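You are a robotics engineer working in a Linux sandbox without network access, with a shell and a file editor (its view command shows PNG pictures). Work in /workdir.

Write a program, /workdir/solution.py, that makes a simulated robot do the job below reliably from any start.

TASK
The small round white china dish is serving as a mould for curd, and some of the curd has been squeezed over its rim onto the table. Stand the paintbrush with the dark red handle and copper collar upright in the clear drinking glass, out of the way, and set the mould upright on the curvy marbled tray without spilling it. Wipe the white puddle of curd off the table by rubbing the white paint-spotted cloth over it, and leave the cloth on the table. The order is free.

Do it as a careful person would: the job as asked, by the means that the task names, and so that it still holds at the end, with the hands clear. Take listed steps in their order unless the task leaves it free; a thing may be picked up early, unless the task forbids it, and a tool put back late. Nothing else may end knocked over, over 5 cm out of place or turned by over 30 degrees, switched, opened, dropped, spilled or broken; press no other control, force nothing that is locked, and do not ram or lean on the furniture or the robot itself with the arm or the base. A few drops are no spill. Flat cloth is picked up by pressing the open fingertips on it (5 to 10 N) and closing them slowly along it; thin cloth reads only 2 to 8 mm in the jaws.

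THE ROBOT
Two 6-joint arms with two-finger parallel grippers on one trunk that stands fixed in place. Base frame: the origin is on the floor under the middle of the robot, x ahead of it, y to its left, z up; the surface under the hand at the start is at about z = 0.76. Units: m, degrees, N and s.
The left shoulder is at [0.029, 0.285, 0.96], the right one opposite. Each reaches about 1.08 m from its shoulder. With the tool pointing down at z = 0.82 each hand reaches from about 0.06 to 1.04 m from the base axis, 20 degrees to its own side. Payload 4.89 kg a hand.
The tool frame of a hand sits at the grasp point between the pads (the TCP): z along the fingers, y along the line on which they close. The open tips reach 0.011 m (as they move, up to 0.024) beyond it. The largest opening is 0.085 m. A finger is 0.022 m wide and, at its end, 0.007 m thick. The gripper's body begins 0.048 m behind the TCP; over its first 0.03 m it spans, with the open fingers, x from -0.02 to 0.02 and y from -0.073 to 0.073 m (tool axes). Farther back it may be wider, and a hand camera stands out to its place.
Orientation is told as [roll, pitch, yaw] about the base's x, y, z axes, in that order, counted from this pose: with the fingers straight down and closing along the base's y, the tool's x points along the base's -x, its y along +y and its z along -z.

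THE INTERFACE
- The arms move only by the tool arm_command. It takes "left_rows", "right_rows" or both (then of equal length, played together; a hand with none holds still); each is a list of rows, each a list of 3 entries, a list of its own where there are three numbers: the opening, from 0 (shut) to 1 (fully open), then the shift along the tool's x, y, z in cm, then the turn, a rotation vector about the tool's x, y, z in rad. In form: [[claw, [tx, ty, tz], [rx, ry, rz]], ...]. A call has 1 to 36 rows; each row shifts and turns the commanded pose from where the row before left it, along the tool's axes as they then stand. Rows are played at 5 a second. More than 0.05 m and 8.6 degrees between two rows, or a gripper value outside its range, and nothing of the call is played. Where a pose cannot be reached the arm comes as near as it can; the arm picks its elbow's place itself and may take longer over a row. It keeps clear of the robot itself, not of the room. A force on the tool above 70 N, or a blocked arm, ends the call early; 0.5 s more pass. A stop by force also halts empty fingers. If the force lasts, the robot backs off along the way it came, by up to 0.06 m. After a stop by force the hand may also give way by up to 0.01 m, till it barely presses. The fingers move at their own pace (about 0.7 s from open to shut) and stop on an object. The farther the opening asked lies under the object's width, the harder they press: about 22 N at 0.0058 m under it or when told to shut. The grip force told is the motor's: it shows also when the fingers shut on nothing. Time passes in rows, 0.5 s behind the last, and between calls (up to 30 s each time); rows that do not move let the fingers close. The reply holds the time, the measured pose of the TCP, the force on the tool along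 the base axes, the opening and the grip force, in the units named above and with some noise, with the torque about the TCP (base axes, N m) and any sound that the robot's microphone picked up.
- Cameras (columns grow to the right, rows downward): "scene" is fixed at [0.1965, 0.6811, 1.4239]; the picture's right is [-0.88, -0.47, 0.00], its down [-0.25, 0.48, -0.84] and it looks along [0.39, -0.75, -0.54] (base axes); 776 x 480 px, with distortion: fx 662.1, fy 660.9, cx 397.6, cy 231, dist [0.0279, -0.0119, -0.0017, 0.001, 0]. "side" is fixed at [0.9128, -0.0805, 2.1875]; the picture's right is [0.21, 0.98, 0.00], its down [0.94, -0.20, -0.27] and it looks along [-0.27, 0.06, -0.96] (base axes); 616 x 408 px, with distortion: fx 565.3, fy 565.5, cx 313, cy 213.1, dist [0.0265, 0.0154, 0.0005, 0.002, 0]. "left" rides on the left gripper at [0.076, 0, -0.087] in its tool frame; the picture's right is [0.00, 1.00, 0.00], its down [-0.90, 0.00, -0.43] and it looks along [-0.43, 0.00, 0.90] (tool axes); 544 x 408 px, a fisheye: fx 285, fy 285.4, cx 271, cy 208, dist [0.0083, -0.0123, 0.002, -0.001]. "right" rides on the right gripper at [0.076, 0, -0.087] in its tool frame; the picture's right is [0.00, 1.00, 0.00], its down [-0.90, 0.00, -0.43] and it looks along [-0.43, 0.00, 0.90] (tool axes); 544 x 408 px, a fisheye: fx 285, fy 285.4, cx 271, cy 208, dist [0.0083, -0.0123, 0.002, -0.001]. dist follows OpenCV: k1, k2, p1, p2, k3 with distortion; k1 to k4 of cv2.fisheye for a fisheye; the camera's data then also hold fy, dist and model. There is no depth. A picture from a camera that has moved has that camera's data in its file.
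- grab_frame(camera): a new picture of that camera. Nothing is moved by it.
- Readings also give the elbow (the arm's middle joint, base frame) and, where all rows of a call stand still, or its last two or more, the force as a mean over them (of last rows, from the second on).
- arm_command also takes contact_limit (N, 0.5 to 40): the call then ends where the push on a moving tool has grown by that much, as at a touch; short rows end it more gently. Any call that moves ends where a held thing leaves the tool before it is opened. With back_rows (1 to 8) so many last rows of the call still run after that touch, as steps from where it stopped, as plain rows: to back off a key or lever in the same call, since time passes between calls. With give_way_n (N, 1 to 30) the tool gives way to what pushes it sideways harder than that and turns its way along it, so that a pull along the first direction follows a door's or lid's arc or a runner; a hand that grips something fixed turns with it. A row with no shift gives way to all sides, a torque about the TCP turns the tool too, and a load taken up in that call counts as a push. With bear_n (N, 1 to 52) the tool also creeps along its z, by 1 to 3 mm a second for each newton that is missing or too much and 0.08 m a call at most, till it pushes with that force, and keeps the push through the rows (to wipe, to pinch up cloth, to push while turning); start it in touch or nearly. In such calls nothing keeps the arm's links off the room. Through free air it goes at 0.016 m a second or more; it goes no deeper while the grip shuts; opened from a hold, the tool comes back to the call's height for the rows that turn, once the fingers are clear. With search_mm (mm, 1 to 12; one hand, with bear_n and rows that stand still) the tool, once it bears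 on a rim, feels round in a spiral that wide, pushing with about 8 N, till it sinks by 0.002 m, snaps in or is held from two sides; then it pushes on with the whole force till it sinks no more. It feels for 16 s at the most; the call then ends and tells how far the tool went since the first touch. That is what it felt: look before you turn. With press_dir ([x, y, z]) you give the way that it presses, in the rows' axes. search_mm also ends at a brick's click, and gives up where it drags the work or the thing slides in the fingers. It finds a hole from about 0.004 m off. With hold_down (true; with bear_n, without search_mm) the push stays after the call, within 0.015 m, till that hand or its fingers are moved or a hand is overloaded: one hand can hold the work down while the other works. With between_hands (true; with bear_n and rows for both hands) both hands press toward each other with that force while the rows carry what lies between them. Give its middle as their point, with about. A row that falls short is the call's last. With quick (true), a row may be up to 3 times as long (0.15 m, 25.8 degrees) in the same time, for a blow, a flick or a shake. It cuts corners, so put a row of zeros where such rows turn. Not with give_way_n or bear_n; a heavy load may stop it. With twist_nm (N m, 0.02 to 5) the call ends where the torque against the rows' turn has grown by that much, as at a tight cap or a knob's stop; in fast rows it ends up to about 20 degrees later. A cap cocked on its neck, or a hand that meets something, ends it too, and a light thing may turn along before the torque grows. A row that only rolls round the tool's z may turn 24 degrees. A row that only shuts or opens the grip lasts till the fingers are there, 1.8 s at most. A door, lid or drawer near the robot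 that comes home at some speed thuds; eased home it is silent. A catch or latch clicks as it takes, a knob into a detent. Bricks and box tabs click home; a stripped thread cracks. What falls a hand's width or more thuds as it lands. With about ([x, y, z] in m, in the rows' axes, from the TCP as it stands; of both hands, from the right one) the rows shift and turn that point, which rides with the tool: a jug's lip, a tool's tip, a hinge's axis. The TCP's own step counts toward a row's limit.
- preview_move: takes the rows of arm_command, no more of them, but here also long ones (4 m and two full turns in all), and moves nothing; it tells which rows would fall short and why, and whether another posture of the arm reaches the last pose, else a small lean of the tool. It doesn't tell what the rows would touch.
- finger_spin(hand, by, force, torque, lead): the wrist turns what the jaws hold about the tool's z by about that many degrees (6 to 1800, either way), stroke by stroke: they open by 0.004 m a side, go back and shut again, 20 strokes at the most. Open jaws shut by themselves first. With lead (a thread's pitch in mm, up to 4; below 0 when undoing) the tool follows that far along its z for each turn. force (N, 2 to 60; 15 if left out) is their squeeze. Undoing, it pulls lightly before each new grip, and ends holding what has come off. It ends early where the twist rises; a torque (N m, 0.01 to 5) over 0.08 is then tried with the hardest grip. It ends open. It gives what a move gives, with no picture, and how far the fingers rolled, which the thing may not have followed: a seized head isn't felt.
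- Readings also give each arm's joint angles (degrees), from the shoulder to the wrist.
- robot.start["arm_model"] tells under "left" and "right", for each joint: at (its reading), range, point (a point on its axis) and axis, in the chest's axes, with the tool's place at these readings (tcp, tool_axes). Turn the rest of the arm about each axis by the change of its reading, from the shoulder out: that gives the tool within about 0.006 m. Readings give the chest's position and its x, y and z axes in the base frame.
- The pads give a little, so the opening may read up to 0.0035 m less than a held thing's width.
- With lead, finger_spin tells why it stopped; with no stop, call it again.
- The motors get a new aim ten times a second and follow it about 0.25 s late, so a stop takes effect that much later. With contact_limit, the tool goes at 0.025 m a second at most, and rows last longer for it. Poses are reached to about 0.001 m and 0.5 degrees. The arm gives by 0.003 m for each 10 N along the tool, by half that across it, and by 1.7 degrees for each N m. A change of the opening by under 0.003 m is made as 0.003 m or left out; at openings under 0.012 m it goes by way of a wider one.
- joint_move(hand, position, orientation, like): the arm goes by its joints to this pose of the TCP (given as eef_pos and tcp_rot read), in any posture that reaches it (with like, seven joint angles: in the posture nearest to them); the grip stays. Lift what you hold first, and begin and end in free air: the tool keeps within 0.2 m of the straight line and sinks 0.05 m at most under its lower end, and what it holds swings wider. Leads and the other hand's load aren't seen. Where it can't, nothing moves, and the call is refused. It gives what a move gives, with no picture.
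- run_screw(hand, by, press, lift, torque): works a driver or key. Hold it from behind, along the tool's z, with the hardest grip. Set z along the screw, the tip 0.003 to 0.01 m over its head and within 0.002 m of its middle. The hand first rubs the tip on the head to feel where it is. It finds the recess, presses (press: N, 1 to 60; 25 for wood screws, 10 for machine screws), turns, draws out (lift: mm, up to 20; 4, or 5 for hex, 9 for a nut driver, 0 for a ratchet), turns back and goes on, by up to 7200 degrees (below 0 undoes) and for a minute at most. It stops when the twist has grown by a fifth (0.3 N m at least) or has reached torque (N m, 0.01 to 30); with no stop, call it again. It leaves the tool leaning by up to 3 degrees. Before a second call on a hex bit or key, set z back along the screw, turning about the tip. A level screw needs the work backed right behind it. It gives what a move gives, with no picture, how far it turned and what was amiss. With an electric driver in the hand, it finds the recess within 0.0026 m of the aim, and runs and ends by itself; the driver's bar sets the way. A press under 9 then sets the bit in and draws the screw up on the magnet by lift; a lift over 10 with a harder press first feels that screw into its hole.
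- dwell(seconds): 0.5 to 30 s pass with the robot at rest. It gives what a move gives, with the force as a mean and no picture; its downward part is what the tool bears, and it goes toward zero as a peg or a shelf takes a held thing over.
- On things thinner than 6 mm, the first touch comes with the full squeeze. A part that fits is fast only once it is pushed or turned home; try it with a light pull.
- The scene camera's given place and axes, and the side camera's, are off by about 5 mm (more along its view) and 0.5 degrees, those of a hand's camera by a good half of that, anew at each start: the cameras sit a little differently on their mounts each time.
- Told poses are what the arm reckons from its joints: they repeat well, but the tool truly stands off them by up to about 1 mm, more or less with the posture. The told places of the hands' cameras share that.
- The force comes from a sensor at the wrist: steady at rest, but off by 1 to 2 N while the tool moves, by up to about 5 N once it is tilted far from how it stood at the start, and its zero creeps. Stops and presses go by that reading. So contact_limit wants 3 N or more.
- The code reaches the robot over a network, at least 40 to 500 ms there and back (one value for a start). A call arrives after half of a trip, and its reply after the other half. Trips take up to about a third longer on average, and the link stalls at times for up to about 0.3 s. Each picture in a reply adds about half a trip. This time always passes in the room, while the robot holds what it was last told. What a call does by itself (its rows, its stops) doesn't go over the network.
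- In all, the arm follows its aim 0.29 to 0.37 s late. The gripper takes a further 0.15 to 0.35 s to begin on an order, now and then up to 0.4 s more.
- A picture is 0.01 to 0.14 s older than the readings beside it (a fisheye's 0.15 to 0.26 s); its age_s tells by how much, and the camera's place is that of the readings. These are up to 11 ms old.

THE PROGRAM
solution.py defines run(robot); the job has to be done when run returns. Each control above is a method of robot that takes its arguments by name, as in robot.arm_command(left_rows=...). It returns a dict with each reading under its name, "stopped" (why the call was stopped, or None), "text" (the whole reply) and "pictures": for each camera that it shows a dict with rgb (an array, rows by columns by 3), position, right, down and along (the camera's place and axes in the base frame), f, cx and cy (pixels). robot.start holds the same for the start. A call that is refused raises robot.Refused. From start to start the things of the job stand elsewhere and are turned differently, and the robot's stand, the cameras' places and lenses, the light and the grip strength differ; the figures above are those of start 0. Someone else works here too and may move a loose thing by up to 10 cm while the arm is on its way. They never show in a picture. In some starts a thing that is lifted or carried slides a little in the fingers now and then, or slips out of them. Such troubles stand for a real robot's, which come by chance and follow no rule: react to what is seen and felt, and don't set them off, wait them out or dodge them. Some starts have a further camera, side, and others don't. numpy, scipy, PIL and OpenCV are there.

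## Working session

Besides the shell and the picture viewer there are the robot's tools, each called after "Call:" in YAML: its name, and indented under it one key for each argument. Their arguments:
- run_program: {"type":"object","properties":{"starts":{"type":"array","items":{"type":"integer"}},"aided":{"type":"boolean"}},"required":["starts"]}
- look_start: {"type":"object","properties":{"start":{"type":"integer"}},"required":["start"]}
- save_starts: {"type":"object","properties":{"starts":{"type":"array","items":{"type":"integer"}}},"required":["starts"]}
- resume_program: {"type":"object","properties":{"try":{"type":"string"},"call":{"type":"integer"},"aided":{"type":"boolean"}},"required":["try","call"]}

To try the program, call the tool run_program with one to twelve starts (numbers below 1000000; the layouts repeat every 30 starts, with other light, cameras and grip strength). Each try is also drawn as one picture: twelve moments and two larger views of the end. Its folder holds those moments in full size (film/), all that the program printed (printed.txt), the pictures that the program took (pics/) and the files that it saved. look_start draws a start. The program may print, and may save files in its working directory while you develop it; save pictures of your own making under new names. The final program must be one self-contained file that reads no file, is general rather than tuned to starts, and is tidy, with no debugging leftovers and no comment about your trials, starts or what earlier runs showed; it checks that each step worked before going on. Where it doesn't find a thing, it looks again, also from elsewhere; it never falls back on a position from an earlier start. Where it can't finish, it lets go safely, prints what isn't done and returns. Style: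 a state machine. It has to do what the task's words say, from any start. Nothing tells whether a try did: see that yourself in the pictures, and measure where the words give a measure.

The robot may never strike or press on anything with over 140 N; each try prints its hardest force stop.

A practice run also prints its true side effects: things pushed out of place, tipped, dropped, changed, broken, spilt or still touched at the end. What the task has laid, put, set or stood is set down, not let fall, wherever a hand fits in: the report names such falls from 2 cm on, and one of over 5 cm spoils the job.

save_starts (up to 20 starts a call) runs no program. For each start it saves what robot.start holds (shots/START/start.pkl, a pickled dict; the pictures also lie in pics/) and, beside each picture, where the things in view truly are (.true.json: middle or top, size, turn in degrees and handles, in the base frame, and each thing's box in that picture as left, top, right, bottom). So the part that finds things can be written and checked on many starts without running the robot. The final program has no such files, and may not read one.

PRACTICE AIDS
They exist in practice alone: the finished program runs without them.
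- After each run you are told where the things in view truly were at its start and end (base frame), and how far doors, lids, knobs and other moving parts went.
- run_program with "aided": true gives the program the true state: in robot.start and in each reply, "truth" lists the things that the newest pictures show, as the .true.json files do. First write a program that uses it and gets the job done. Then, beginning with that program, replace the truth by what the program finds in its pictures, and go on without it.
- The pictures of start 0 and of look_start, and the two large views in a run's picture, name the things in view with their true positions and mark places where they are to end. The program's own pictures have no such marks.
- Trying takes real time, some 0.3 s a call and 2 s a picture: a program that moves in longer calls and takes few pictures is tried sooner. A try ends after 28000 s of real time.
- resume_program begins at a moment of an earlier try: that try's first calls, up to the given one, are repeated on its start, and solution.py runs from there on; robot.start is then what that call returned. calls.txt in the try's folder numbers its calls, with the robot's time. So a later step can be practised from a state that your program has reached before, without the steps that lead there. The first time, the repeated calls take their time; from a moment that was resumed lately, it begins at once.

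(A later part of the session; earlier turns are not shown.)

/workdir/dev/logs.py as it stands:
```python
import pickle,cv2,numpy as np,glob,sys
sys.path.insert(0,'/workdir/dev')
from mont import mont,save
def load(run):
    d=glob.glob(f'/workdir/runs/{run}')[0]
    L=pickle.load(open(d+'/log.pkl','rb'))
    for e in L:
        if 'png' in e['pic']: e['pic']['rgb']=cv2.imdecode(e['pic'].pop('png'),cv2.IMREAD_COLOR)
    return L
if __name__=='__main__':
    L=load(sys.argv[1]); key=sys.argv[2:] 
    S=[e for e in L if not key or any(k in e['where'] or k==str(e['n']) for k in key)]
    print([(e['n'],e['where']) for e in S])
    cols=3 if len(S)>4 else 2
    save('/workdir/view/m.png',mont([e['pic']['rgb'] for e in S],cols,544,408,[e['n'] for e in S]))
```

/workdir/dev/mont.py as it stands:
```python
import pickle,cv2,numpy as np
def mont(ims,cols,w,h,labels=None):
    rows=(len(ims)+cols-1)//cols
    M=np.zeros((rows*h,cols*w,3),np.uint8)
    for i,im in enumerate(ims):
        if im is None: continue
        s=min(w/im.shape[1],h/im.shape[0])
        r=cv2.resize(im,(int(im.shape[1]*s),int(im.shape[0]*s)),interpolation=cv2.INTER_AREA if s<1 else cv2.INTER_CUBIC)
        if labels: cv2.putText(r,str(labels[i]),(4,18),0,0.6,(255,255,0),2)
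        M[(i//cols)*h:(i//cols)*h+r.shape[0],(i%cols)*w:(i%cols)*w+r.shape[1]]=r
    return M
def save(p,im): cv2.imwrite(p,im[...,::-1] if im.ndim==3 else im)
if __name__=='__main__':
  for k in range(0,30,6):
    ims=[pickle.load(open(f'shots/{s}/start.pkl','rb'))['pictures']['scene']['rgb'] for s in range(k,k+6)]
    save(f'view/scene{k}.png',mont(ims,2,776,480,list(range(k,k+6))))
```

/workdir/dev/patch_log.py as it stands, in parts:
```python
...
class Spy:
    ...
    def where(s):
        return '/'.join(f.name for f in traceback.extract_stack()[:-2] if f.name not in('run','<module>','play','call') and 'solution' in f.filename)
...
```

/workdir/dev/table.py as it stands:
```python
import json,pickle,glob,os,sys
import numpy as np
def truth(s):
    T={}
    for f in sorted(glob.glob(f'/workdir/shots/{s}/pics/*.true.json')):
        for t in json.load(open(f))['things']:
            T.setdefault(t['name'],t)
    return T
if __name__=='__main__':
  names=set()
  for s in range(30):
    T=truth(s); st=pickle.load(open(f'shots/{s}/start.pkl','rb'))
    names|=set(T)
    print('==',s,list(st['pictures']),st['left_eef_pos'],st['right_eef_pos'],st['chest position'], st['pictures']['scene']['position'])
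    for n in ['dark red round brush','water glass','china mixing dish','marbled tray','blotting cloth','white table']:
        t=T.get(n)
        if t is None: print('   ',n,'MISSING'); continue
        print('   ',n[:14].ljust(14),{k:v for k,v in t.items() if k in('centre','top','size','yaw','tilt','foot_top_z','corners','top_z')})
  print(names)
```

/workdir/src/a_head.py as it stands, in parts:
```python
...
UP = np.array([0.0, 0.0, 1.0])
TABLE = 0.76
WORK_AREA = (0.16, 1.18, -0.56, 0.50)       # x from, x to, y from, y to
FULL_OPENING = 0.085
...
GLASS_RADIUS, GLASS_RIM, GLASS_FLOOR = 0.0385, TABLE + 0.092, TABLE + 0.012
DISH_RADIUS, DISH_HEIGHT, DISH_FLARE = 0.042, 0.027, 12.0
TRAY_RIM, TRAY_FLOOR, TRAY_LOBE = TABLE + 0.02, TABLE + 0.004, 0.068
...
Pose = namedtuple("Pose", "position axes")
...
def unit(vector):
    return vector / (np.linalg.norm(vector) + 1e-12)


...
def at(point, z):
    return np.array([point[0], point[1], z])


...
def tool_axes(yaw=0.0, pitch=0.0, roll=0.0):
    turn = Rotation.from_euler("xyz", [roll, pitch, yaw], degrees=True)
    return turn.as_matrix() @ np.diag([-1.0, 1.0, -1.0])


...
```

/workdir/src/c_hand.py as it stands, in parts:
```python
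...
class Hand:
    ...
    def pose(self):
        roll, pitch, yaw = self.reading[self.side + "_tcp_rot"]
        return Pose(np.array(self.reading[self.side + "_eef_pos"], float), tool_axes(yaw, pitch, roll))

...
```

Call:
run_program:
  starts: [30,37,39]
  aided: true

```text
start 30: the program ran to its end; ended at 913 s after 398 calls; force stops 0; side effects: brush red is still touched; picture: runs/013_start30/film.png
truly, at the start (base frame, m): dark red round brush middle [0.796, 0.212, 0.782], turned -2.0 degrees; water glass middle [0.633, -0.165, 0.806], turned 172.0 degrees; china mixing dish middle [0.59, -0.28, 0.773], turned 65.0 degrees; marbled tray middle [0.851, 0.216, 0.77], turned -90.0 degrees; blotting cloth middle [0.638, 0.013, 0.763], its own corners [[0.546, 0.092, 0.763], [0.558, -0.075, 0.763], [0.725, -0.064, 0.766], [0.713, 0.102, 0.763]], 100% lying open; white table top [0.775, 0.4, 0.76], turned -90.0 degrees; brush tuft middle [0.883, -0.31, 0.919], turned to 0.0 degrees (shut 0.0, open 75.0); lamp black paint pan middle [0.587, 0.312, 0.766], turned -101.0 degrees; violet paint pan middle [0.625, 0.305, 0.766], turned -101.0 degrees; blue grey paint pan middle [0.594, 0.35, 0.766], turned -101.0 degrees; rose paint pan middle [0.632, 0.343, 0.766], turned -101.0 degrees; burnt sienna paint pan middle [0.601, 0.388, 0.766], turned -101.0 degrees; long-haired rigger brush middle [0.876, -0.243, 0.837], turned 95.0 degrees; scarlet paint pan middle [0.64, 0.381, 0.766], turned -101.0 degrees; fat wash brush middle [0.892, -0.259, 0.84], turned -153.0 degrees; folding palette middle [0.624, 0.403, 0.766], turned -101.0 degrees
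truly, at the end (base frame, m): dark red round brush middle [0.635, -0.164, 0.895], turned 70.0 degrees; water glass middle [0.635, -0.164, 0.806], turned 171.0 degrees; china mixing dish middle [0.59, -0.28, 0.773], turned 65.0 degrees; marbled tray middle [0.851, 0.216, 0.77], turned -90.0 degrees; blotting cloth middle [0.638, 0.013, 0.763], its own corners [[0.546, 0.092, 0.763], [0.558, -0.075, 0.763], [0.725, -0.064, 0.766], [0.713, 0.102, 0.763]], 100% lying open; white table top [0.775, 0.4, 0.76], turned -90.0 degrees; brush tuft middle [0.635, -0.164, 0.99], turned to -0.0 degrees (shut 0.0, open 75.0); long-haired rigger brush middle [0.876, -0.243, 0.837], turned 95.0 degrees; brush tuft middle [0.883, -0.31, 0.919], turned to 0.0 degrees (shut 0.0, open 75.0); fat wash brush middle [0.892, -0.259, 0.84], turned -153.0 degrees; fine detail brush middle [0.9, -0.234, 0.837], turned -41.0 degrees; brush pot middle [0.89, -0.245, 0.812], turned -90.0 degrees; indigo ink cap middle [1.01, -0.12, 0.812], turned -90.0 degrees; indigo ink bottle middle [1.01, -0.12, 0.787], turned -90.0 degrees; sepia ink cap middle [1.04, -0.04, 0.812], turned -90.0 degrees
truly, parts that move: brush tuft turns from 0 (shut) to 75 (open) degrees: 0 at the start, 0 to 0.6 on the way, 0 at the end; palette lid turns from 0 (shut) to 180 (open) degrees: 180 at the start, 180 to 180 on the way, 180 at the end; pad cover turns from 0 (shut) to 184 (open) degrees: -0 at the start, -0 to -0 on the way, -0 at the end; water mister trigger turns from 0 (shut) to 20 (open) degrees: -0 at the start, -0 to -0 on the way, -0 at the end; brush tuft turns from 0 (shut) to 75 (open) degrees: -0 at the start, -0 to -0 on the way, -0 at the end; brush tuft turns from 0 (shut) to 75 (open) degrees: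 0 at the start, 0 to 0 on the way, 0 at the end
(180, 4.5, 0.0312) 5/5/5 5/10/38 6/9/38
(90, 4.5, 0.0312) 5/6/6 16/16/38 5/6/6
(0, 4.5, 0.0312) 39/39/39 4/4/4 7/7/7
(180, 4.5, 0.0335) 6/6/6 5/5/5 4/4/4
(90, 4.5, 0.0335) 5/5/5 4/4/4 4/4/4
(0, 4.5, 0.0335) 4/4/4 5/5/5 5/5/5
(90, 8, 0.0325) 8/8/8 8/8/8 8/8/8

start 37: the program ran to its end; ended at 159 s after 84 calls; force stops 0; side effects: none; picture: runs/013_start37/film.png
truly, at the start (base frame, m): dark red round brush middle [0.796, 0.112, 0.782], turned -2.0 degrees; water glass middle [0.926, -0.031, 0.806], turned -4.0 degrees; china mixing dish middle [0.559, -0.232, 0.773], turned 168.0 degrees; marbled tray middle [0.851, 0.116, 0.77], turned -90.0 degrees; blotting cloth middle [0.638, -0.087, 0.763], its own corners [[0.546, -0.008, 0.763], [0.558, -0.175, 0.763], [0.725, -0.164, 0.766], [0.713, 0.002, 0.763]], 100% lying open; white table top [0.775, 0.3, 0.76], turned -90.0 degrees; lamp black paint pan middle [0.587, 0.212, 0.766], turned -101.0 degrees; blue grey paint pan middle [0.594, 0.25, 0.766], turned -101.0 degrees; violet paint pan middle [0.625, 0.205, 0.766], turned -101.0 degrees; burnt sienna paint pan middle [0.601, 0.288, 0.766], turned -101.0 degrees; rose paint pan middle [0.632, 0.243, 0.766], turned -101.0 degrees; scarlet paint pan middle [0.64, 0.281, 0.766], turned -101.0 degrees; folding palette middle [0.624, 0.303, 0.766], turned -101.0 degrees; sap green paint pan middle [0.608, 0.326, 0.766], turned -101.0 degrees; orange paint pan middle [0.647, 0.318, 0.766], turned -101.0 degrees; turquoise paint pan middle [0.616, 0.364, 0.766], turned -101.0 degrees
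truly, at the end (base frame, m): dark red round brush middle [0.95, -0.034, 0.843], turned -176.0 degrees; water glass middle [0.926, -0.031, 0.806], turned -4.0 degrees; china mixing dish middle [0.559, -0.232, 0.773], turned 168.0 degrees; marbled tray middle [0.851, 0.116, 0.77], turned -90.0 degrees; blotting cloth middle [0.638, -0.087, 0.763], its own corners [[0.546, -0.008, 0.763], [0.558, -0.175, 0.763], [0.725, -0.164, 0.766], [0.713, 0.002, 0.763]], 100% lying open; white table top [0.775, 0.3, 0.76], turned -90.0 degrees; pink peony candle middle [0.89, 0.108, 0.793], turned -70.0 degrees; sepia ink cap middle [1.04, -0.14, 0.812], turned -90.0 degrees; sepia ink bottle middle [1.04, -0.14, 0.787], turned -90.0 degrees; indigo ink cap middle [1.01, -0.22, 0.812], turned -90.0 degrees; indigo ink bottle middle [1.01, -0.22, 0.787], turned -90.0 degrees; marbled mug middle [1.15, 0.024, 0.807], turned -90.0 degrees; brush tuft middle [0.829, -0.317, 0.915], turned to 0.6 degrees (shut 0.0, open 75.0); fine detail brush middle [0.9, -0.334, 0.837], turned -41.0 degrees; black round brush middle [0.805, 0.244, 0.774], turned -57.0 degrees; long-haired rigger brush middle [0.876, -0.343, 0.837], turned 95.0 degrees
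truly, parts that move: palette lid turns from 0 (shut) to 180 (open) degrees: 180 at the start, 180 to 180 on the way, 180 at the end; pad cover turns from 0 (shut) to 184 (open) degrees: -0 at the start, -0 to -0 on the way, -0 at the end; brush tuft turns from 0 (shut) to 75 (open) degrees: 0 at the start, 0 to 0.6 on the way, 0.6 at the end
no option
(180, 4.5, 0.0312) 5/5/5
(90, 4.5, 0.0312) 6/17/38
(0, 4.5, 0.0312) 39/39/39

start 39: the program ran to its end; ended at 140 s after 66 calls; force stops 0; side effects: none; picture: runs/013_start39/film.png
truly, at the start (base frame, m): dark red round brush middle [0.746, 0.112, 0.782], turned -2.0 degrees; water glass middle [0.681, -0.336, 0.806], turned 80.0 degrees; china mixing dish middle [0.486, -0.369, 0.773], turned -35.0 degrees; marbled tray middle [0.801, 0.116, 0.77], turned -90.0 degrees; blotting cloth middle [0.588, -0.087, 0.763], its own corners [[0.496, -0.008, 0.763], [0.508, -0.175, 0.763], [0.675, -0.164, 0.766], [0.663, 0.002, 0.763]], 100% lying open; white table top [0.725, 0.3, 0.76], turned -90.0 degrees; violet paint pan middle [0.575, 0.205, 0.766], turned -101.0 degrees; lamp black paint pan middle [0.537, 0.212, 0.766], turned -101.0 degrees; rose paint pan middle [0.582, 0.243, 0.766], turned -101.0 degrees; blue grey paint pan middle [0.544, 0.25, 0.766], turned -101.0 degrees; scarlet paint pan middle [0.59, 0.281, 0.766], turned -101.0 degrees; burnt sienna paint pan middle [0.551, 0.288, 0.766], turned -101.0 degrees; folding palette middle [0.574, 0.303, 0.766], turned -101.0 degrees; orange paint pan middle [0.597, 0.318, 0.766], turned -101.0 degrees; sap green paint pan middle [0.558, 0.326, 0.766], turned -101.0 degrees; palette lid middle [0.663, 0.286, 0.762], turned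 to 180.0 degrees (shut 0.0, open 180.0)
truly, at the end (base frame, m): dark red round brush middle [0.704, -0.311, 0.861], turned -116.0 degrees; water glass middle [0.681, -0.336, 0.806], turned 80.0 degrees; china mixing dish middle [0.486, -0.369, 0.773], turned -35.0 degrees; marbled tray middle [0.801, 0.116, 0.77], turned -90.0 degrees; blotting cloth middle [0.588, -0.087, 0.763], its own corners [[0.496, -0.008, 0.763], [0.508, -0.175, 0.763], [0.675, -0.164, 0.766], [0.663, 0.002, 0.763]], 100% lying open; white table top [0.725, 0.3, 0.76], turned -90.0 degrees; brush tuft middle [0.779, -0.317, 0.915], turned to 0.6 degrees (shut 0.0, open 75.0); long-haired rigger brush middle [0.826, -0.343, 0.837], turned 95.0 degrees; brush tuft middle [0.832, -0.41, 0.919], turned to 0.0 degrees (shut 0.0, open 75.0); fat wash brush middle [0.842, -0.359, 0.84], turned -153.0 degrees; fine detail brush middle [0.85, -0.334, 0.837], turned -41.0 degrees; brush pot middle [0.84, -0.345, 0.812], turned -90.0 degrees; indigo ink cap middle [0.96, -0.22, 0.812], turned -90.0 degrees; indigo ink bottle middle [0.96, -0.22, 0.787], turned -90.0 degrees; sepia ink cap middle [0.99, -0.14, 0.812], turned -90.0 degrees; sepia ink bottle middle [0.99, -0.14, 0.787], turned -90.0 degrees
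truly, parts that move: palette lid turns from 0 (shut) to 180 (open) degrees: 180 at the start, 180 to 180 on the way, 180 at the end; pad cover turns from 0 (shut) to 184 (open) degrees: -0 at the start, -0 to -0 on the way, -0 at the end; brush tuft turns from 0 (shut) to 75 (open) degrees: 0.6 at the start, 0.6 to 0.6 on the way, 0.6 at the end; brush tuft turns from 0 (shut) to 75 (open) degrees: 0 at the start, 0 to 0 on the way, 0 at the end; brush tuft turns from 0 (shut) to 75 (open) degrees: 0 at the start, 0 to 0.2 on the way, 0 at the end; brush tuft turns from 0 (shut) to 75 (open) degrees: 0.2 at the start, 0.2 to 0.2 on the way, 0.2 at the end; water mister trigger turns from 0 (shut) to 20 (open) degrees: -0 at the start, -0 to -0 on the way, -0 at the end
no option
(180, 4.5, 0.0312) 8/8/8
(90, 4.5, 0.0312) 5/5/5
```

```bash
cd /workdir; cat > src/b_vision.py <<'E'
# ---------------------------------------------------------------- seeing

class View:
    """A picture of a hand's fisheye camera, with the gripper masked out."""

    def __init__(self, picture, opening):
        self.place = np.array(picture["position"], float)
        self.axes = np.array([picture["right"], picture["down"], picture["along"]], float)
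        self.focal = np.array([picture["f"], picture["fy"]])
        self.middle = np.array([picture["cx"], picture["cy"]])
        self.bend = np.array(picture["dist"], float)
        self.colour = np.log(np.asarray(picture["rgb"], np.float32) + 12.0)
        self.light = self.colour.mean(axis=2)
        self.free = np.ones(self.light.shape, np.float32)
        inner = 1200.0 * opening - 8.0
        finger = np.array([[inner, 24], [inner + 42, 24], [inner + 85, 80], [280, 135], [280, 210],
                           [0, 210], [0, 155], [inner - 6, 155]])
        for side in (-1, 1):
            cv2.fillPoly(self.free, [np.int32(self.middle + finger * [side, 1])], 0.0)

    def project(self, points):
        local = (points - self.place) @ self.axes.T
        aside = np.hypot(local[..., 0], local[..., 1]) + 1e-9
        angle = np.arctan2(aside, local[..., 2])
        radius = angle * np.polyval(np.append(self.bend[::-1], 1.0), np.minimum(angle, 1.3) ** 2)
        pixels = local[..., :2] * (radius / aside)[..., None] * self.focal + self.middle
        return np.where(angle[..., None] < 1.02, pixels, -99.0).astype(np.float32)

    def read(self, image, pixels, border=cv2.BORDER_REPLICATE):
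        return cv2.remap(image, pixels[..., 0], pixels[..., 1], cv2.INTER_LINEAR, borderMode=border)

    def sees(self, pixels):
        return self.read(self.free, pixels, cv2.BORDER_CONSTANT) > 0.99
E
cat > dev/data.py <<'E'
import sys,glob,pickle,numpy as np,cv2,os
sys.path[:0]=['/workdir','/workdir/dev']
from logs import load
from mont import mont,save
from table import truth
src=open('/workdir/src/a_head.py').read()+open('/workdir/src/b_vision.py').read()
exec(compile(src,'vis','exec'),globals())
def runs(pat='01[12]_*'):
    for d in sorted(glob.glob('/workdir/runs/'+pat)):
        if not os.path.exists(d+'/log.pkl'): continue
        name=d.split('/')[-1]; L=[e for e in load(name) if e['cam'] in('left','right')]
        for e in L:
            e['view']=View(e['pic'],e['read'][e['cam']+'_grip_width'])
            r=e['read'][e['cam']+'_tcp_rot']; e['pose']=Pose(np.array(e['read'][e['cam']+'_eef_pos']),tool_axes(r[2],r[1],r[0]))
            e['c']=lambda n,e=e:np.array(e['T'][{'glass':'water glass','dish':'china mixing dish','tray':'marbled tray','cloth':'blotting cloth','brush':'dark red round brush'}[n]]['centre'],float)
            e['state']=e['where'].split('/')[0]
        yield name,L
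def ortho(e,c,half,z,res):
    a=np.arange(-half,half+1e-9,res); X,Y=np.meshgrid(c[0]+a,c[1]+a,indexing='ij')
    v=e['view']; px=v.project(np.stack([X,Y,np.full_like(X,z)],-1))
    im=v.read(e['pic']['rgb'],px); im[~v.sees(px)]//=3
    return im
E
python3 - <<'E'
import sys; sys.path.insert(0,'dev')
from data import *
ims=[]
for name,L in runs():
    p=np.array(L[0]['T']['white table']['top'])+[-0.33,-0.366,0]
    ims+=[ortho(e,p,0.08,0.762,0.001) for e in L[:2]]
    ims+=[ortho(e,L[3]['c']('dish'),0.08,0.787,0.001) for e in L[1:2]]
    ims+=[ortho(e,L[3]['c']('glass'),0.08,0.852,0.001) for e in L[3:4]]
    ims+=[ortho(e,L[3]['c']('cloth'),0.13,0.763,0.0016) for e in L[3:4]]
save('view/m.png',mont(ims,10,160,160))
E
```

```text
(no output)
```

View /workdir/view/m.png

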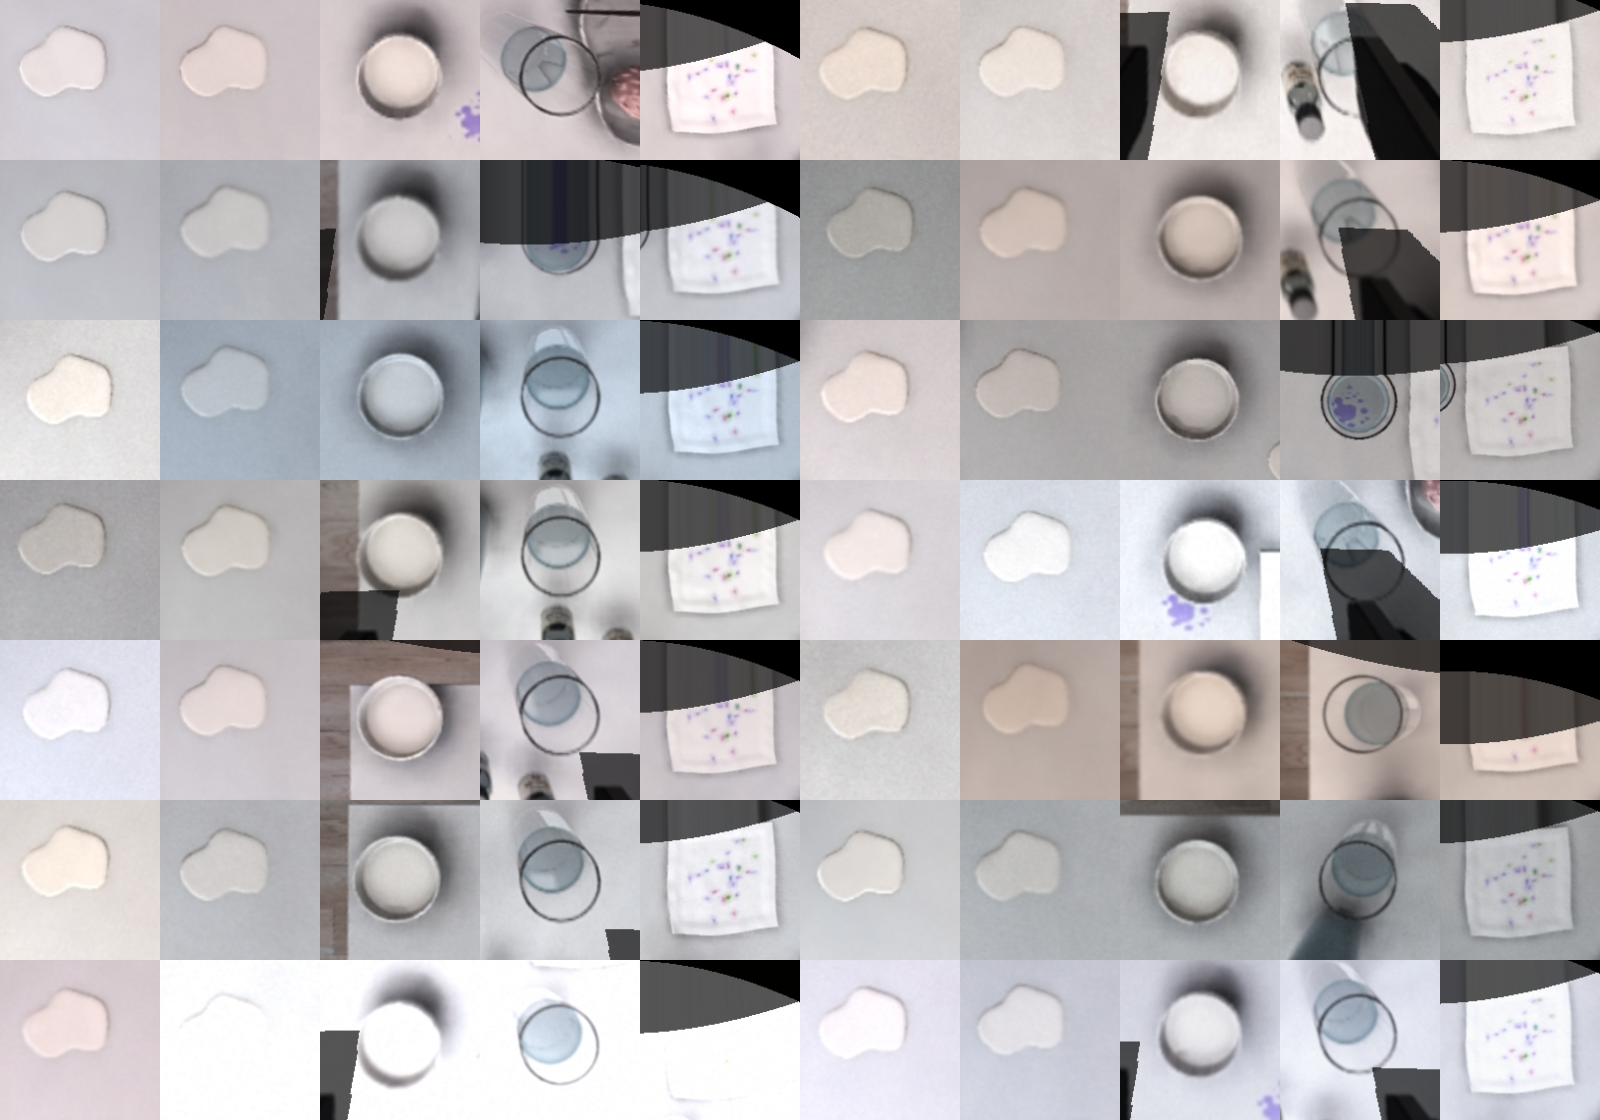

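```bash
cd /workdir; python3 - <<'E'
import sys; sys.path.insert(0,'dev')
from data import *
for name,L in runs():
    print(name[-2:],' '.join('%s%d'%('' if e['cam']=='left' else 'r',np.percentile(e['pic']['rgb'][20:230,100:444].min(2),60)) for e in L[:30]))
o=[]
for s in range(30):
    P=pickle.load(open(f'shots/{s}/start.pkl','rb'))['pictures']
    o.append('/'.join('%d'%(100*(P[c]['rgb'].min(2)>248).mean()) for c in ('left','right','scene')))
print(*o)
E
```

```text
31 198 r193 210 r210 184 223 193 198 190 206 206 220 205 227 204 214 212 205 200 186 208 210 207 208 174 191 169 160 183 213
34 192 r201 205 r217 177 196 193 209 211 213 216 203 202 204 179 216 192 183 166 190 188 156 191 195 226 199 168 186 190
30 179 r166 210 r191 162 207 198 210 188 160 160 174 187 176 170 168 171 191 175 158 184 185 183 180 167 191 191 189 177 157
32 144 r167 163 r195 138 156 162 161 158 155 164 156 148 153 151 141 127 110 132 146 138 107 155 145 175 175 143 148 159
33 210 r168 209 r185 183 191 209 214 204 160 176 200 189 214 181 183 171 157 160 191 179 136 202 182 199 203 198 204 190
35 194 r163 194 r178 168 203 186 196 200 178 186 211 179 184 171 195 205 207 192 167 187 164 141 158 159 163 122 177 178 211
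36 159 r178 178 r197 145 180 174 186 177 115 153 162 160 169 149 162 136 129 139 173 155 110 144 156 202 175 174 168 164
37 203 r222 214 r226 197 226 206 226 253 229 238 212 222 217 224 223 223 231 222 211 205 204 167 178 202 192 142 198 217 229
38 221 r198 249 r196 201 234 241 232 241 204 222 233 222 219 218 211 162 176 197 199 218 146 218 220 241 252 212 222 220
39 203 r168 252 r183 196 234 214 234 215 116 139 189 209 214 196 205 188 172 182 233 189 150 213 201 231 234 222 221 188
40 203 r180 200 r203 193 251 225 216 241 212 224 220 227 225 197 200 180 169 185 185 194 153 206 210 241 218 214 237 204
41 196 r171 189 r162 176 205 197 191 216 114 165 198 211 196 178 182 178 167 169 163 168 130 211 196 216 218 180 187 183
42 198 r254 215 r254 203 221 215 220 218 195 234 219 205 205 196 218 182 169 190
43 218 r197 251 r219 199 239 215 211 241 234 218 216 194 221 190 200 186 167 186 249 217 159 252 236 254 213 220 232 235
0/0/0 0/0/0 0/0/0 0/8/4 10/0/0 0/0/0 0/0/0 0/1/0 9/0/0 0/0/0 0/0/0 5/4/0 0/0/0 0/3/0 0/0/0 0/0/0 0/0/0 0/0/0 0/0/0 0/0/0 0/5/0 0/0/0 0/0/0 0/0/0 1/0/0 0/0/0 0/0/0 0/0/0 0/0/0 6/0/0
```

```bash
cd /workdir; python3 - <<'E'
s=open('src/b_vision.py').read()
s=s.replace('''        self.light = self.colour.mean(axis=2)
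''','''        self.light = self.colour.mean(axis=2)
        self.white = float(np.percentile(self.light[:230], 75))
''')
s+='''

class Chart:
    """A level grid over the work area, or round a place, onto which pictures are laid."""

    def __init__(self, near=None, half=0.16, step=0.00075):
        if near is None:
            (x0, x1, y0, y1), step = WORK_AREA, max(step, 0.0015)
        else:
            x0, x1, y0, y1 = near[0] - half, near[0] + half, near[1] - half, near[1] + half
        self.step = step
        self.grid = np.dstack(np.meshgrid(np.arange(x0, x1, step), np.arange(y0, y1, step), indexing="ij"))

    def lay(self, view, z):
        """The view's colours on the plane at height z, with white as 0, and where it sees that plane."""
        pixels = view.project(np.dstack([self.grid, np.full(self.grid.shape[:2], z)]))
        return view.read(view.colour, pixels) - view.white, view.sees(pixels)

    def blur(self, image, size):
        return cv2.GaussianBlur(image.astype(np.float32), (0, 0), max(0.9, size / self.step))

    def disc(self, radius):
        return cv2.getStructuringElement(cv2.MORPH_ELLIPSE, (2 * round(radius / self.step) + 1,) * 2)

    def around(self, point, radius):
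        return np.linalg.norm(self.grid - point[:2], axis=2) < radius

    def peak(self, score, least):
        """The place of the highest score, or None if that is under least."""
        index = np.unravel_index(np.argmax(score), score.shape)
        self.last = score[index], score[~self.around(self.grid[index], 0.03)].max()
        return at(self.grid[index], TABLE) if score[index] >= least else None


def spread(image, kernel):
    kernel = (kernel / np.abs(kernel).sum()).astype(np.float32)
    return cv2.filter2D(image.astype(np.float32), -1, kernel, borderType=cv2.BORDER_CONSTANT)


def edges(chart, light):
    """Edges as complex numbers: strength from 0 to 1, at twice the angle of their normal."""
    along_x, along_y = np.gradient(chart.blur(light, 0.0007), chart.step)
    slope = along_x + 1j * along_y
    return slope ** 2 / (np.abs(slope) ** 2 + 15.0 ** 2)


def dark_lines(chart, light):
    """Thin dark lines, in the same form as edges."""
    depth = cv2.morphologyEx(chart.blur(light, 0.0005), cv2.MORPH_BLACKHAT, chart.disc(0.004))
    along_x, along_y = np.gradient(chart.blur(light, 0.0012))
    (xx, xy), yy = np.gradient(along_x), np.gradient(along_y, axis=1)
    bend = xx - yy + 2j * xy
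    return bend / (np.abs(bend) + 1e-4) * depth ** 2 / (depth ** 2 + 0.12 ** 2) * (xx + yy > 0)


def ring_scores(views, chart, z, radius, feature, shades, width=0.001):
    """How well a level ring fits at each place, where what it encloses lies between two shades."""
    span = np.arange(-round(radius / chart.step) - 8, round(radius / chart.step) + 9) * chart.step
    offset = span[:, None] + 1j * span[None, :]
    ring = np.exp(-0.5 * ((np.abs(offset) - radius) / width) ** 2)
    normal = np.exp(2j * np.angle(offset))
    total, weight = 0.0, 0.0
    for view in views:
        colour, seen = chart.lay(view, z)
        light = colour.mean(axis=2)
        field = feature(chart, light) * seen
        fit = (spread(field.real, ring * normal.real) + spread(field.imag, ring * normal.imag)) * 2 / np.pi
        core = np.abs(offset) < 0.65 * radius
        shade = spread(light * seen, core) / (spread(seen, core) + 1e-3)
        fit *= np.clip(1.0 + 5.0 * np.minimum(shade - shades[0], shades[1] - shade), 0.0, 1.0)
        if len(views) > 1:
            fit = cv2.dilate(fit, chart.disc(0.003)) + 0.1 * fit
        total, weight = total + fit, weight + spread(seen, ring)
    return total / np.maximum(weight, 0.7)


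def find_glass(views, near=None):
    chart = Chart(near)
    r= chart.peak(ring_scores(views, chart, GLASS_RIM, GLASS_RADIUS, dark_lines, (-0.7, 1.0)), 0.0)
    return r,chart.last


def find_dish(views, near=None, floor=TABLE):
    chart = Chart(near)
    r= chart.peak(ring_scores(views, chart, floor + DISH_HEIGHT, DISH_RADIUS, edges, (-0.2, 1.0)), 0.0)
    return r,chart.last


def find_tray(views, near=None):
    """The middle of the tray's large lobe."""
    chart = Chart(near, step=0.001)
    r= chart.peak(ring_scores(views, chart, TRAY_RIM, TRAY_LOBE, edges, (-1.0, -0.2), 0.002), 0.0)
    return r,chart.last
'''
open('src/b_vision.py','w').write(s)
E
cat > dev/t_ring.py <<'E'
import sys,time; sys.path.insert(0,'dev')
from data import *
def f(r,c): return '%+3.0f %+3.0f %.2f/%.2f'%(*np.clip((r[0]-c)[:2]*1000,-99,99),*r[1])
for name,L in runs():
    V=[e['view'] for e in L[:4]]; c=L[3]['c']; t=time.time()
    o=name[-2:]+' G '+f(find_glass(V),c('glass'))+' D '+f(find_dish(V),c('dish'))+' T '+f(find_tray(V),c('tray')-[0.046,0,0])
    o+=' |g '+' '.join(f(find_glass([e['view']],e['c']('glass')),e['c']('glass')) for e in [e for e in L if e['state']=='carry_brush'][:3])
    E=[e for e in L if e['state']=='pick_dish']
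    o+=' |t '+f(find_tray([E[0]['view']],c('tray')),c('tray')-[0.046,0,0])
    o+=' |d '+' '.join(f(find_dish([e['view']],e['c']('dish')),e['c']('dish')) for e in E[1:3])
    print(o)
print(time.time()-t)
E
python3 dev/t_ring.py
```

```text
31 G  -4  -0 0.80/0.30 D  -2  +1 0.91/0.41 T +99 -99 0.41/0.41 |g -99 +99 0.28/0.22  -3  +2 0.73/0.21  -4  +2 0.56/0.19 |t -17  +2 0.44/0.36 |d  -2  +2 0.85/0.39  -1  +1 0.77/0.47
34 G  -3  -2 0.49/0.33 D  -3  -2 0.88/0.38 T -21  -8 0.40/0.38 |g +99 +99 0.23/0.18  -3  +4 0.65/0.21  -3  +4 0.61/0.20 |t -15  +3 0.43/0.38 |d  -2  +2 0.85/0.42  -1  +0 0.79/0.43
30 G  +1  -1 0.62/0.32 D  -1  -1 0.87/0.46 T +99 -99 0.49/0.42 |g -91 -48 0.20/0.17  +2  -2 0.69/0.24  +2  -2 0.59/0.16 |t  -6  -5 0.44/0.38 |d  -2  +1 0.82/0.46  -3  +0 0.69/0.40
32 G  -0  +3 0.77/0.35 D  -1  +3 0.91/0.42 T +93 +22 0.41/0.40 |g +99 +99 0.23/0.18  -2  +7 0.68/0.23  -2  +7 0.61/0.20 |t -15  +7 0.45/0.41 |d  +1  +7 0.85/0.38  +1  +6 0.79/0.48
33 G  +0  +4 0.59/0.40 D  -3  +4 0.68/0.40 T +99 -99 0.41/0.40 |g  +5  -0 0.21/0.16  +7  -2 0.63/0.18  +7  -2 0.43/0.18 |t  +7  +3 0.45/0.34 |d  +4  +3 0.69/0.39  +5  +6 0.63/0.50
35 G  +1  -1 0.54/0.34 D  +1  +0 0.89/0.41 T -99 -99 0.38/0.38 |g -61 +97 0.17/0.15  +2  +0 0.67/0.17  +3  +0 0.54/0.17 |t -14  +4 0.46/0.40 |d  +2  +2 0.85/0.41  +2  +1 0.73/0.55
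36 G  -4  -0 0.70/0.39 D  -5  -2 0.88/0.53 T +90 +10 0.42/0.40 |g -99 +32 0.18/0.13  -6  +2 0.70/0.21  -6  +2 0.50/0.17 |t -17  +0 0.45/0.40 |d  -5  -1 0.87/0.44  -4  -2 0.85/0.47
37 G  +2  +3 0.86/0.42 D  +0  +5 0.90/0.39 T -99 -99 0.46/0.44 |g  +2  +3 0.36/0.28  +3  +4 0.65/0.24  +4  +4 0.45/0.17 |t -12  +5 0.48/0.41 |d  +3  +4 0.82/0.46  +3  +3 0.70/0.42
38 G  -3  +1 0.77/0.40 D  -2  +1 0.91/0.38 T -99 -99 0.40/0.40 |g -99 +25 0.17/0.14  +1  +1 0.70/0.18  +1  +2 0.49/0.14 |t -15  +5 0.45/0.37 |d  +1  +3 0.79/0.48  +2  +3 0.74/0.30
39 G  -5  +4 0.47/0.34 D  -3  +2 0.85/0.45 T -99 -99 0.47/0.40 |g -44 +93 0.15/0.14  -0  +1 0.58/0.14  -1  +2 0.38/0.14 |t  -8  -3 0.45/0.35 |d  -0  +3 0.83/0.54  -0  +3 0.75/0.41
40 G  -0  +3 0.70/0.37 D  -4  -0 0.89/0.45 T +90 +10 0.40/0.39 |g  -4  +3 0.23/0.17  -1  +3 0.66/0.18  -2  +3 0.49/0.17 |t -15  +4 0.44/0.35 |d  -0  +4 0.85/0.52  +1  +5 0.72/0.53
41 G  +1  -4 0.60/0.34 D  +2  -1 0.90/0.36 T +94 +12 0.38/0.38 |g -99 +46 0.17/0.14  +1  -4 0.68/0.15  +1  -4 0.42/0.13 |t -13  -1 0.45/0.36 |d  +1  -1 0.79/0.36  +1  +2 0.67/0.36
42 G  +3  +1 0.40/0.37 D  +2  +3 0.71/0.40 T -99 -99 0.40/0.39 |g  -5  +3 0.31/0.18  -0  +0 0.58/0.18  -2  +0 0.35/0.16 |t  +1  +1 0.46/0.35 |d  -2  +3 0.71/0.34  -1  +6 0.66/0.42
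43 G  -2  -2 0.72/0.34 D  -2  -1 0.89/0.40 T -99 -99 0.40/0.39 |g -99 +22 0.17/0.14  -3  +2 0.67/0.17  -3  +3 0.54/0.15 |t -15  +1 0.50/0.44 |d  -2  +3 0.85/0.38  -2  +0 0.82/0.54
2.213982105255127
```

```bash
cd /workdir; python3 - <<'E'
import sys; sys.path.insert(0,'dev')
from data import *
ims=[];tr=[]
for name,L in runs('012_start3[238]'):
    e=L[0]; v=e['view']; w=e['read']['left_grip_width']/2
    im=cv2.resize(np.uint8(255*(e['pic']['rgb']/255.)**0.6),None,fx=4,fy=4,interpolation=cv2.INTER_CUBIC)
    for s in (-1,1):
        P=np.array([[0.011,w+0.007,-0.009],[0.011,w+0.007,0.011],[0.011,w,0.011],[-0.011,w,0.011],[-0.011,w,-0.02]])*[1,s,1]
        px=v.project(e['pose'].position+P@e['pose'].axes.T)
        cv2.polylines(im,[np.int32(px*4+1.5)],False,(255,0,0),1)
    ims.append(np.hstack([im[920:1400,440:800],im[920:1400,1380:1740]]))
    e=[e for e in L if e['state']=='pick_dish'][0]
    tr.append(ortho(e,e['c']('tray')-[0.02,0,0],0.12,0.78,0.0005))
a=mont(ims,3,540,360); b=mont(tr,3,540,481)
save('view/m.png',np.vstack([a,b]))
E
```

```text
(no output)
```

View /workdir/view/m.png

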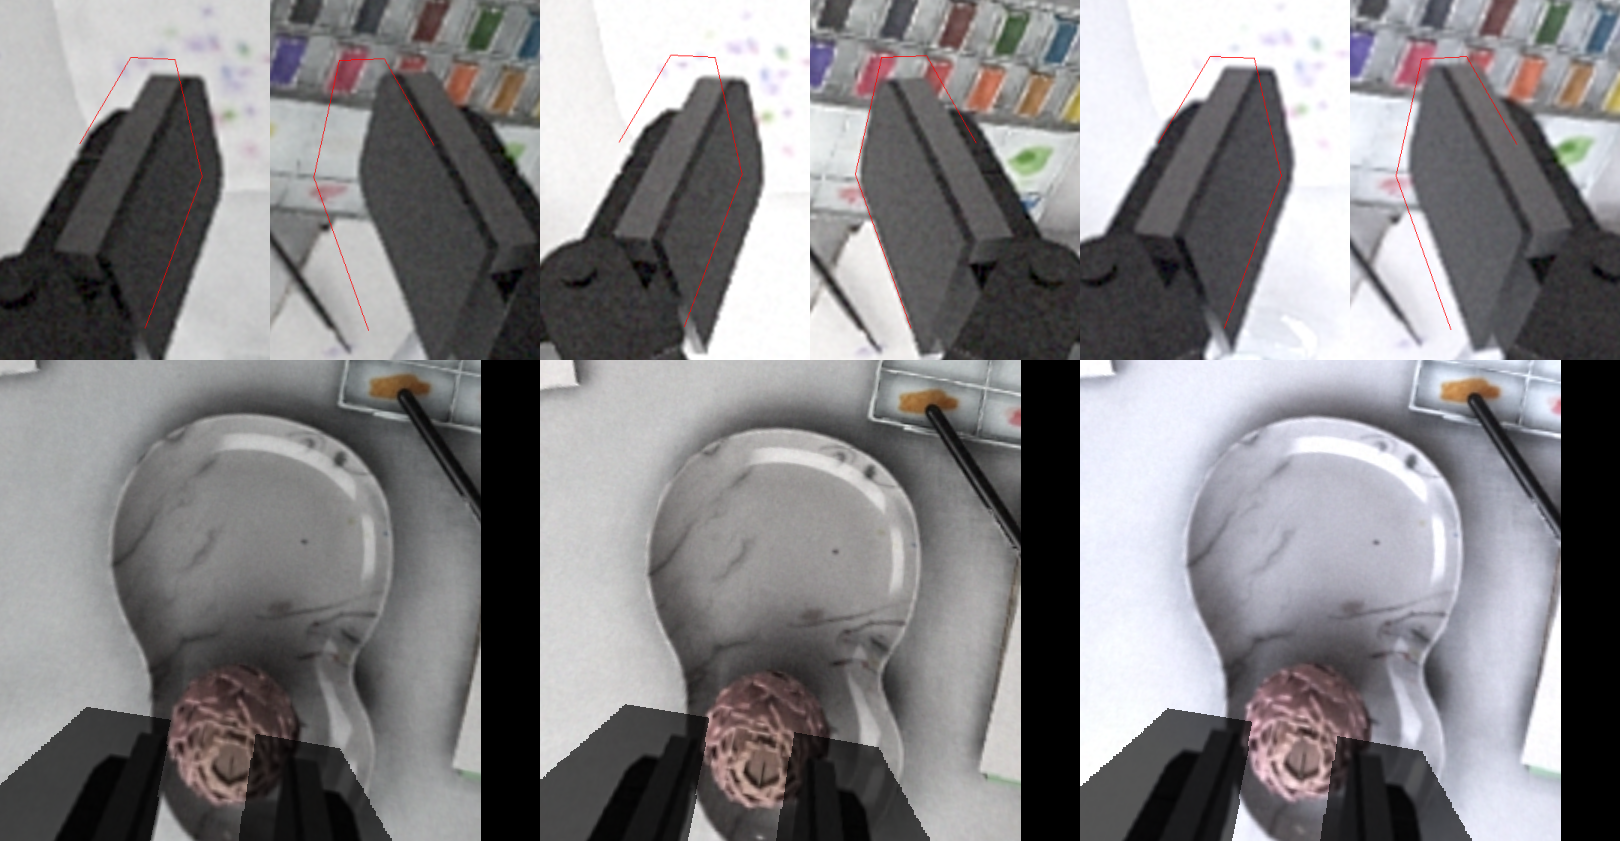

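```bash
cd /workdir; python3 - <<'E'
s=open('src/b_vision.py').read()
s=s.replace('''class Chart:''','''def search(score, start, scatter, count=500, rounds=9):
    """Maximise score(rows of parameters) by ever narrower random sampling; gives the best row and its score."""
    random = np.random.default_rng(0)
    scatter = np.array(scatter, float)
    best = np.atleast_2d(start).astype(float)
    for _ in range(rounds):
        rows = best[random.integers(len(best), size=count)] + random.normal(size=(count, len(scatter))) * scatter
        rows = np.vstack([best, rows])
        scores = score(rows)
        best, scatter = rows[np.argsort(-scores)[:10]], scatter * 0.62
    return best[0], float(scores.max())


def sideways(pixels, ahead):
    """Unit vectors in the picture, square to the way from pixels to ahead."""
    way = (ahead - pixels)[..., ::-1] * np.float32([1, -1])
    return way / (np.linalg.norm(way, axis=-1, keepdims=True) + 1e-6)


def camera_offset(view, pose, opening):
    """How far the camera sits off its told place, in tool axes, judged by the tips of the open fingers."""
    corners = np.array([[11, 7, 3], [11, 7, 10.5], [11, 0, 10.5], [-11, 0, 10.5], [-11, 0, -8]]) / 1000.0
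    corners[:, 1] += opening / 2
    shares = np.linspace(0.1, 0.9, 7)[:, None, None]
    points = (corners[:-1] + shares * np.diff(corners, axis=0)).reshape(-1, 3)
    ahead = (corners[:-1] + (shares + 0.1) * np.diff(corners, axis=0)).reshape(-1, 3)

    def score(offsets):
        total = 0.0
        for side in (-1, 1):
            pixels, onward = (view.project(pose.position + (p * [1, side, 1] - offsets[:, None]) @ pose.axes.T)
                              for p in (points, ahead))
            out = sideways(pixels, onward) * np.float32(-1.2 * side)
            total += np.tanh(view.read(view.light, pixels + out) - view.read(view.light, pixels - out)).mean(axis=1)
        return total / 2

    return search(score, np.zeros(3), [0.003] * 3, count=1500)


class Chart:''')
open('src/b_vision.py','w').write(s)
s=open('dev/data.py').read()
s=s.replace("        yield name,L","""        if cal:
            f=d+'/cal.pkl'
            if cal=='new' or not os.path.exists(f):
                C={}
                for e in L[:6]:
                    if e['read'][e['cam']+'_grip_width']>0.08: C.setdefault(e['cam'],[]).append(camera_offset(e['view'],e['pose'],0.085))
                pickle.dump(C,open(f,'wb'))
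            C=pickle.load(open(f,'rb'))
            for e in L:
                e['C']=C[e['cam']]; e['view'].place+=e['pose'].axes@max(C[e['cam']],key=lambda c:c[1])[0]
        yield name,L""").replace("def runs(pat='01[12]_*'):","def runs(pat='01[12]_*',cal=True):")
open('dev/data.py','w').write(s)
E
cat > dev/t_cal.py <<'E'
import sys,time; sys.path.insert(0,'dev')
from data import *
A=[];ER=[]
for name,L in runs(cal='new'):
    o=name[-2:]+' '+' '.join('%s %.2f'%(np.round(c[0]*1000,1),c[1]) for c in L[0]['C']); A+=[c[0] for c in L[0]['C']+L[1]['C']]
    E=[e for e in L if e['state']=='carry_brush'][1:3]; D=[e for e in L if e['state']=='pick_dish'][1:3]
    er=[]
    for e in E+D:
        k='glass' if e['state']=='carry_brush' else 'dish'
        d=((find_glass if k=='glass' else find_dish)([e['view']],e['c'](k))[0]-e['c'](k))
        y=unit(at(e['pose'].axes[:,1],0)); er+=[d@np.cross(y,UP)*1000,d@y*1000]
    ER.append(er); print(o,np.round(er).astype(int))
print(np.mean(A,0)*1000,np.std(A,0)*1000); print(np.mean(ER,0).round(1),np.std(ER,0).round(1))
E
python3 dev/t_cal.py
```

```text
31 [ 2.8  2.  -3.1] 0.54 [-0.7 -0.3  2.3] 0.64 [-3  0 -4  0 -3  2 -2  2]
34 [2.3 0.4 0. ] 0.53 [-1.4 -1.7  4.8] 0.55 [-2  1 -3  0 -1  1 -1  2]
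30 [ 2.5 -0.4 -0.5] 0.53 [ 2.2 -0.7 -0.3] 0.62 [-1 -1 -2 -1 -2  1 -3  1]
32 [-1.3 -5.2  4.6] 0.57 [-0.8 -5.7  3.8] 0.47 [-2  0 -3 -1 -3  3 -3  3]
33 [ 5.5 -2.2 -3.6] 0.58 [ 5.6 -2.1 -3.5] 0.54 [ 0  0 -1  1 -2  1 -1  2]
35 [ 1.  -1.7  2.2] 0.54 [ 1.3 -1.5  1.5] 0.63 [-1  0 -1  0 -1  2 -1  2]
36 [-3.3  1.4  4. ] 0.60 [-3.4  1.8  5. ] 0.55 [-1  1 -2  0 -2  1 -1  1]
37 [ 2.7 -3.2  1.9] 0.55 [ 2.8 -2.7  2.1] 0.58 [-3  2 -3  1 -2  2 -2  3]
38 [ 1.3 -2.1 -0.7] 0.59 [ 1.  -2.  -0.6] 0.47 [-1 -1 -2 -1 -2  1 -1  1]
39 [ 0.  -1.1  1.6] 0.64 [ 0.4 -0.5  1.5] 0.59 [-1  0 -2  0 -2  2 -2  2]
40 [ 2.9 -0.1 -6.1] 0.60 [-0.5 -2.  -0.7] 0.64 [-2  0 -3  0 -2  1 -1  1]
41 [ 2.2  1.6 -2.3] 0.54 [ 2.   1.3 -2.5] 0.65 [ 0 -1  0 -1  0  0  0  0]
42 [ 0.5 -0.5 -3.4] 0.53 [ 0.6 -0.5 -3.9] 0.50 [-2  0 -3  0 -2  1 -2  2]
43 [-1.9 -1.4  4.3] 0.55 [-2.  -0.9  4.2] 0.57 [ 0  0 -1  0 -2  2 -2  1]
[ 0.4359402 -1.0772807  1.5795226] [2.49746277 1.58185473 3.42380165]
[-1.4  0.1 -2.1 -0.1 -1.8  1.4 -1.6  1.6] [0.8 0.8 1.1 0.5 0.7 0.7 0.7 0.7]
```

```bash
cd /workdir; python3 - <<'E'
s=open('src/b_vision.py').read()
a=s.index('def camera_offset'); b=s.index('class Chart:')
s=s[:a]+'''def camera_offset(views):
    """How far a camera sits off its told place, in tool axes, judged by the tips of the open fingers."""
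    corners = np.array([[11, 7, 2], [11, 7, 9], [11, 0, 9], [-11, 0, 9], [-11, 0, -9]]) / 1000.0
    corners[:, 1] += FULL_OPENING / 2
    outline = corners[:-1] + np.linspace(0.1, 0.9, 7)[:, None, None] * np.diff(corners, axis=0)

    def score(offsets):
        total = 0.0
        for view, side in product(views, (-1, 1)):
            pixels, onward = (view.project(view.pose.position + (points - offsets[:, None]) @ view.pose.axes.T)
                              for points in (part.reshape(-1, 3) * [1, side, 1] for part in (outline[:-1], outline[1:])))
            out = sideways(pixels, onward) * np.float32(-1.2 * side)
            total += np.tanh(view.read(view.light, pixels + out) - view.read(view.light, pixels - out)).mean(axis=1)
        return total

    return search(score, np.zeros(3), [0.003] * 3, count=1500)[0]


'''+s[b:]
s=s.replace('''    def __init__(self, picture, opening):
''','''    def __init__(self, picture, pose, opening):
        self.pose = pose
''')
open('src/b_vision.py','w').write(s)
s=open('dev/data.py').read()
s=s.replace("""            e['view']=View(e['pic'],e['read'][e['cam']+'_grip_width'])\n""","")
s=s.replace("""            e['c']=lambda""","""            e['view']=View(e['pic'],e['pose'],e['read'][e['cam']+'_grip_width'])\n            e['c']=lambda""")
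s=s.replace("C.setdefault(e['cam'],[]).append(camera_offset(e['view'],e['pose'],0.085))","C.setdefault(e['cam'],[]).append(e['view'])\n                C={k:camera_offset(v) for k,v in C.items()}")
s=s.replace("max(C[e['cam']],key=lambda c:c[1])[0]","C[e['cam']]")
open('dev/data.py','w').write(s)
s=open('dev/t_cal.py').read()
s=s.replace("""o=name[-2:]+' '+' '.join('%s %.2f'%(np.round(c[0]*1000,1),c[1]) for c in L[0]['C']); A+=[c[0] for c in L[0]['C']+L[1]['C']]""","A+=[L[0]['C'],L[1]['C']]").replace("; print(o,np.round(er).astype(int))","")
open('dev/t_cal.py','w').write(s)
E
python3 dev/t_cal.py; python3 - <<'E'
import sys; sys.path.insert(0,'dev')
from data import *
acc=[];
for name,L in runs():
    for e in (L[2],[e for e in L if e['state']=='pick_dish'][0]):
        c=e['c']('tray')-[0.046,0,0]
        a=np.radians(np.arange(0,360,2.)); r=np.arange(0.04,0.18,0.0005)
        P=np.stack([c[0]+np.outer(r,np.cos(a)),c[1]+np.outer(r,np.sin(a)),np.full((len(r),len(a)),0.78)],-1)
        v=e['view']; px=v.project(P); im=v.read(v.light,px)-v.white; im[~v.sees(px)]=np.nan
        acc.append(im)
M=np.nanmean(acc,0)
im=np.uint8(np.clip((M+1.3)/1.5*255,0,255)); im=cv2.resize(im,(1440,840),interpolation=cv2.INTER_CUBIC)
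im=np.dstack([im]*3)
for k in range(0,360,30): cv2.line(im,(k*4+4,0),(k*4+4,840),(255,255,0),1); cv2.putText(im,str(k),(k*4+6,835),0,0.5,(255,0,0),1)
for k in range(50,180,10): y=int((k-40)*6+1); cv2.line(im,(0,y),(1440,y),(0,255,255),1); cv2.putText(im,str(k),(700,y),0,0.5,(255,0,0),1)
save('view/m.png',im)
E
```

```text
[ 0.18346265 -1.11524536  0.32946959] [2.43960068 1.49442987 3.2140647 ]
[-1.7 -0.  -2.1 -0.1 -1.5  0.9 -0.9  0.4] [0.8 0.7 1.  0.5 0.7 0.6 0.7 0.7]
```

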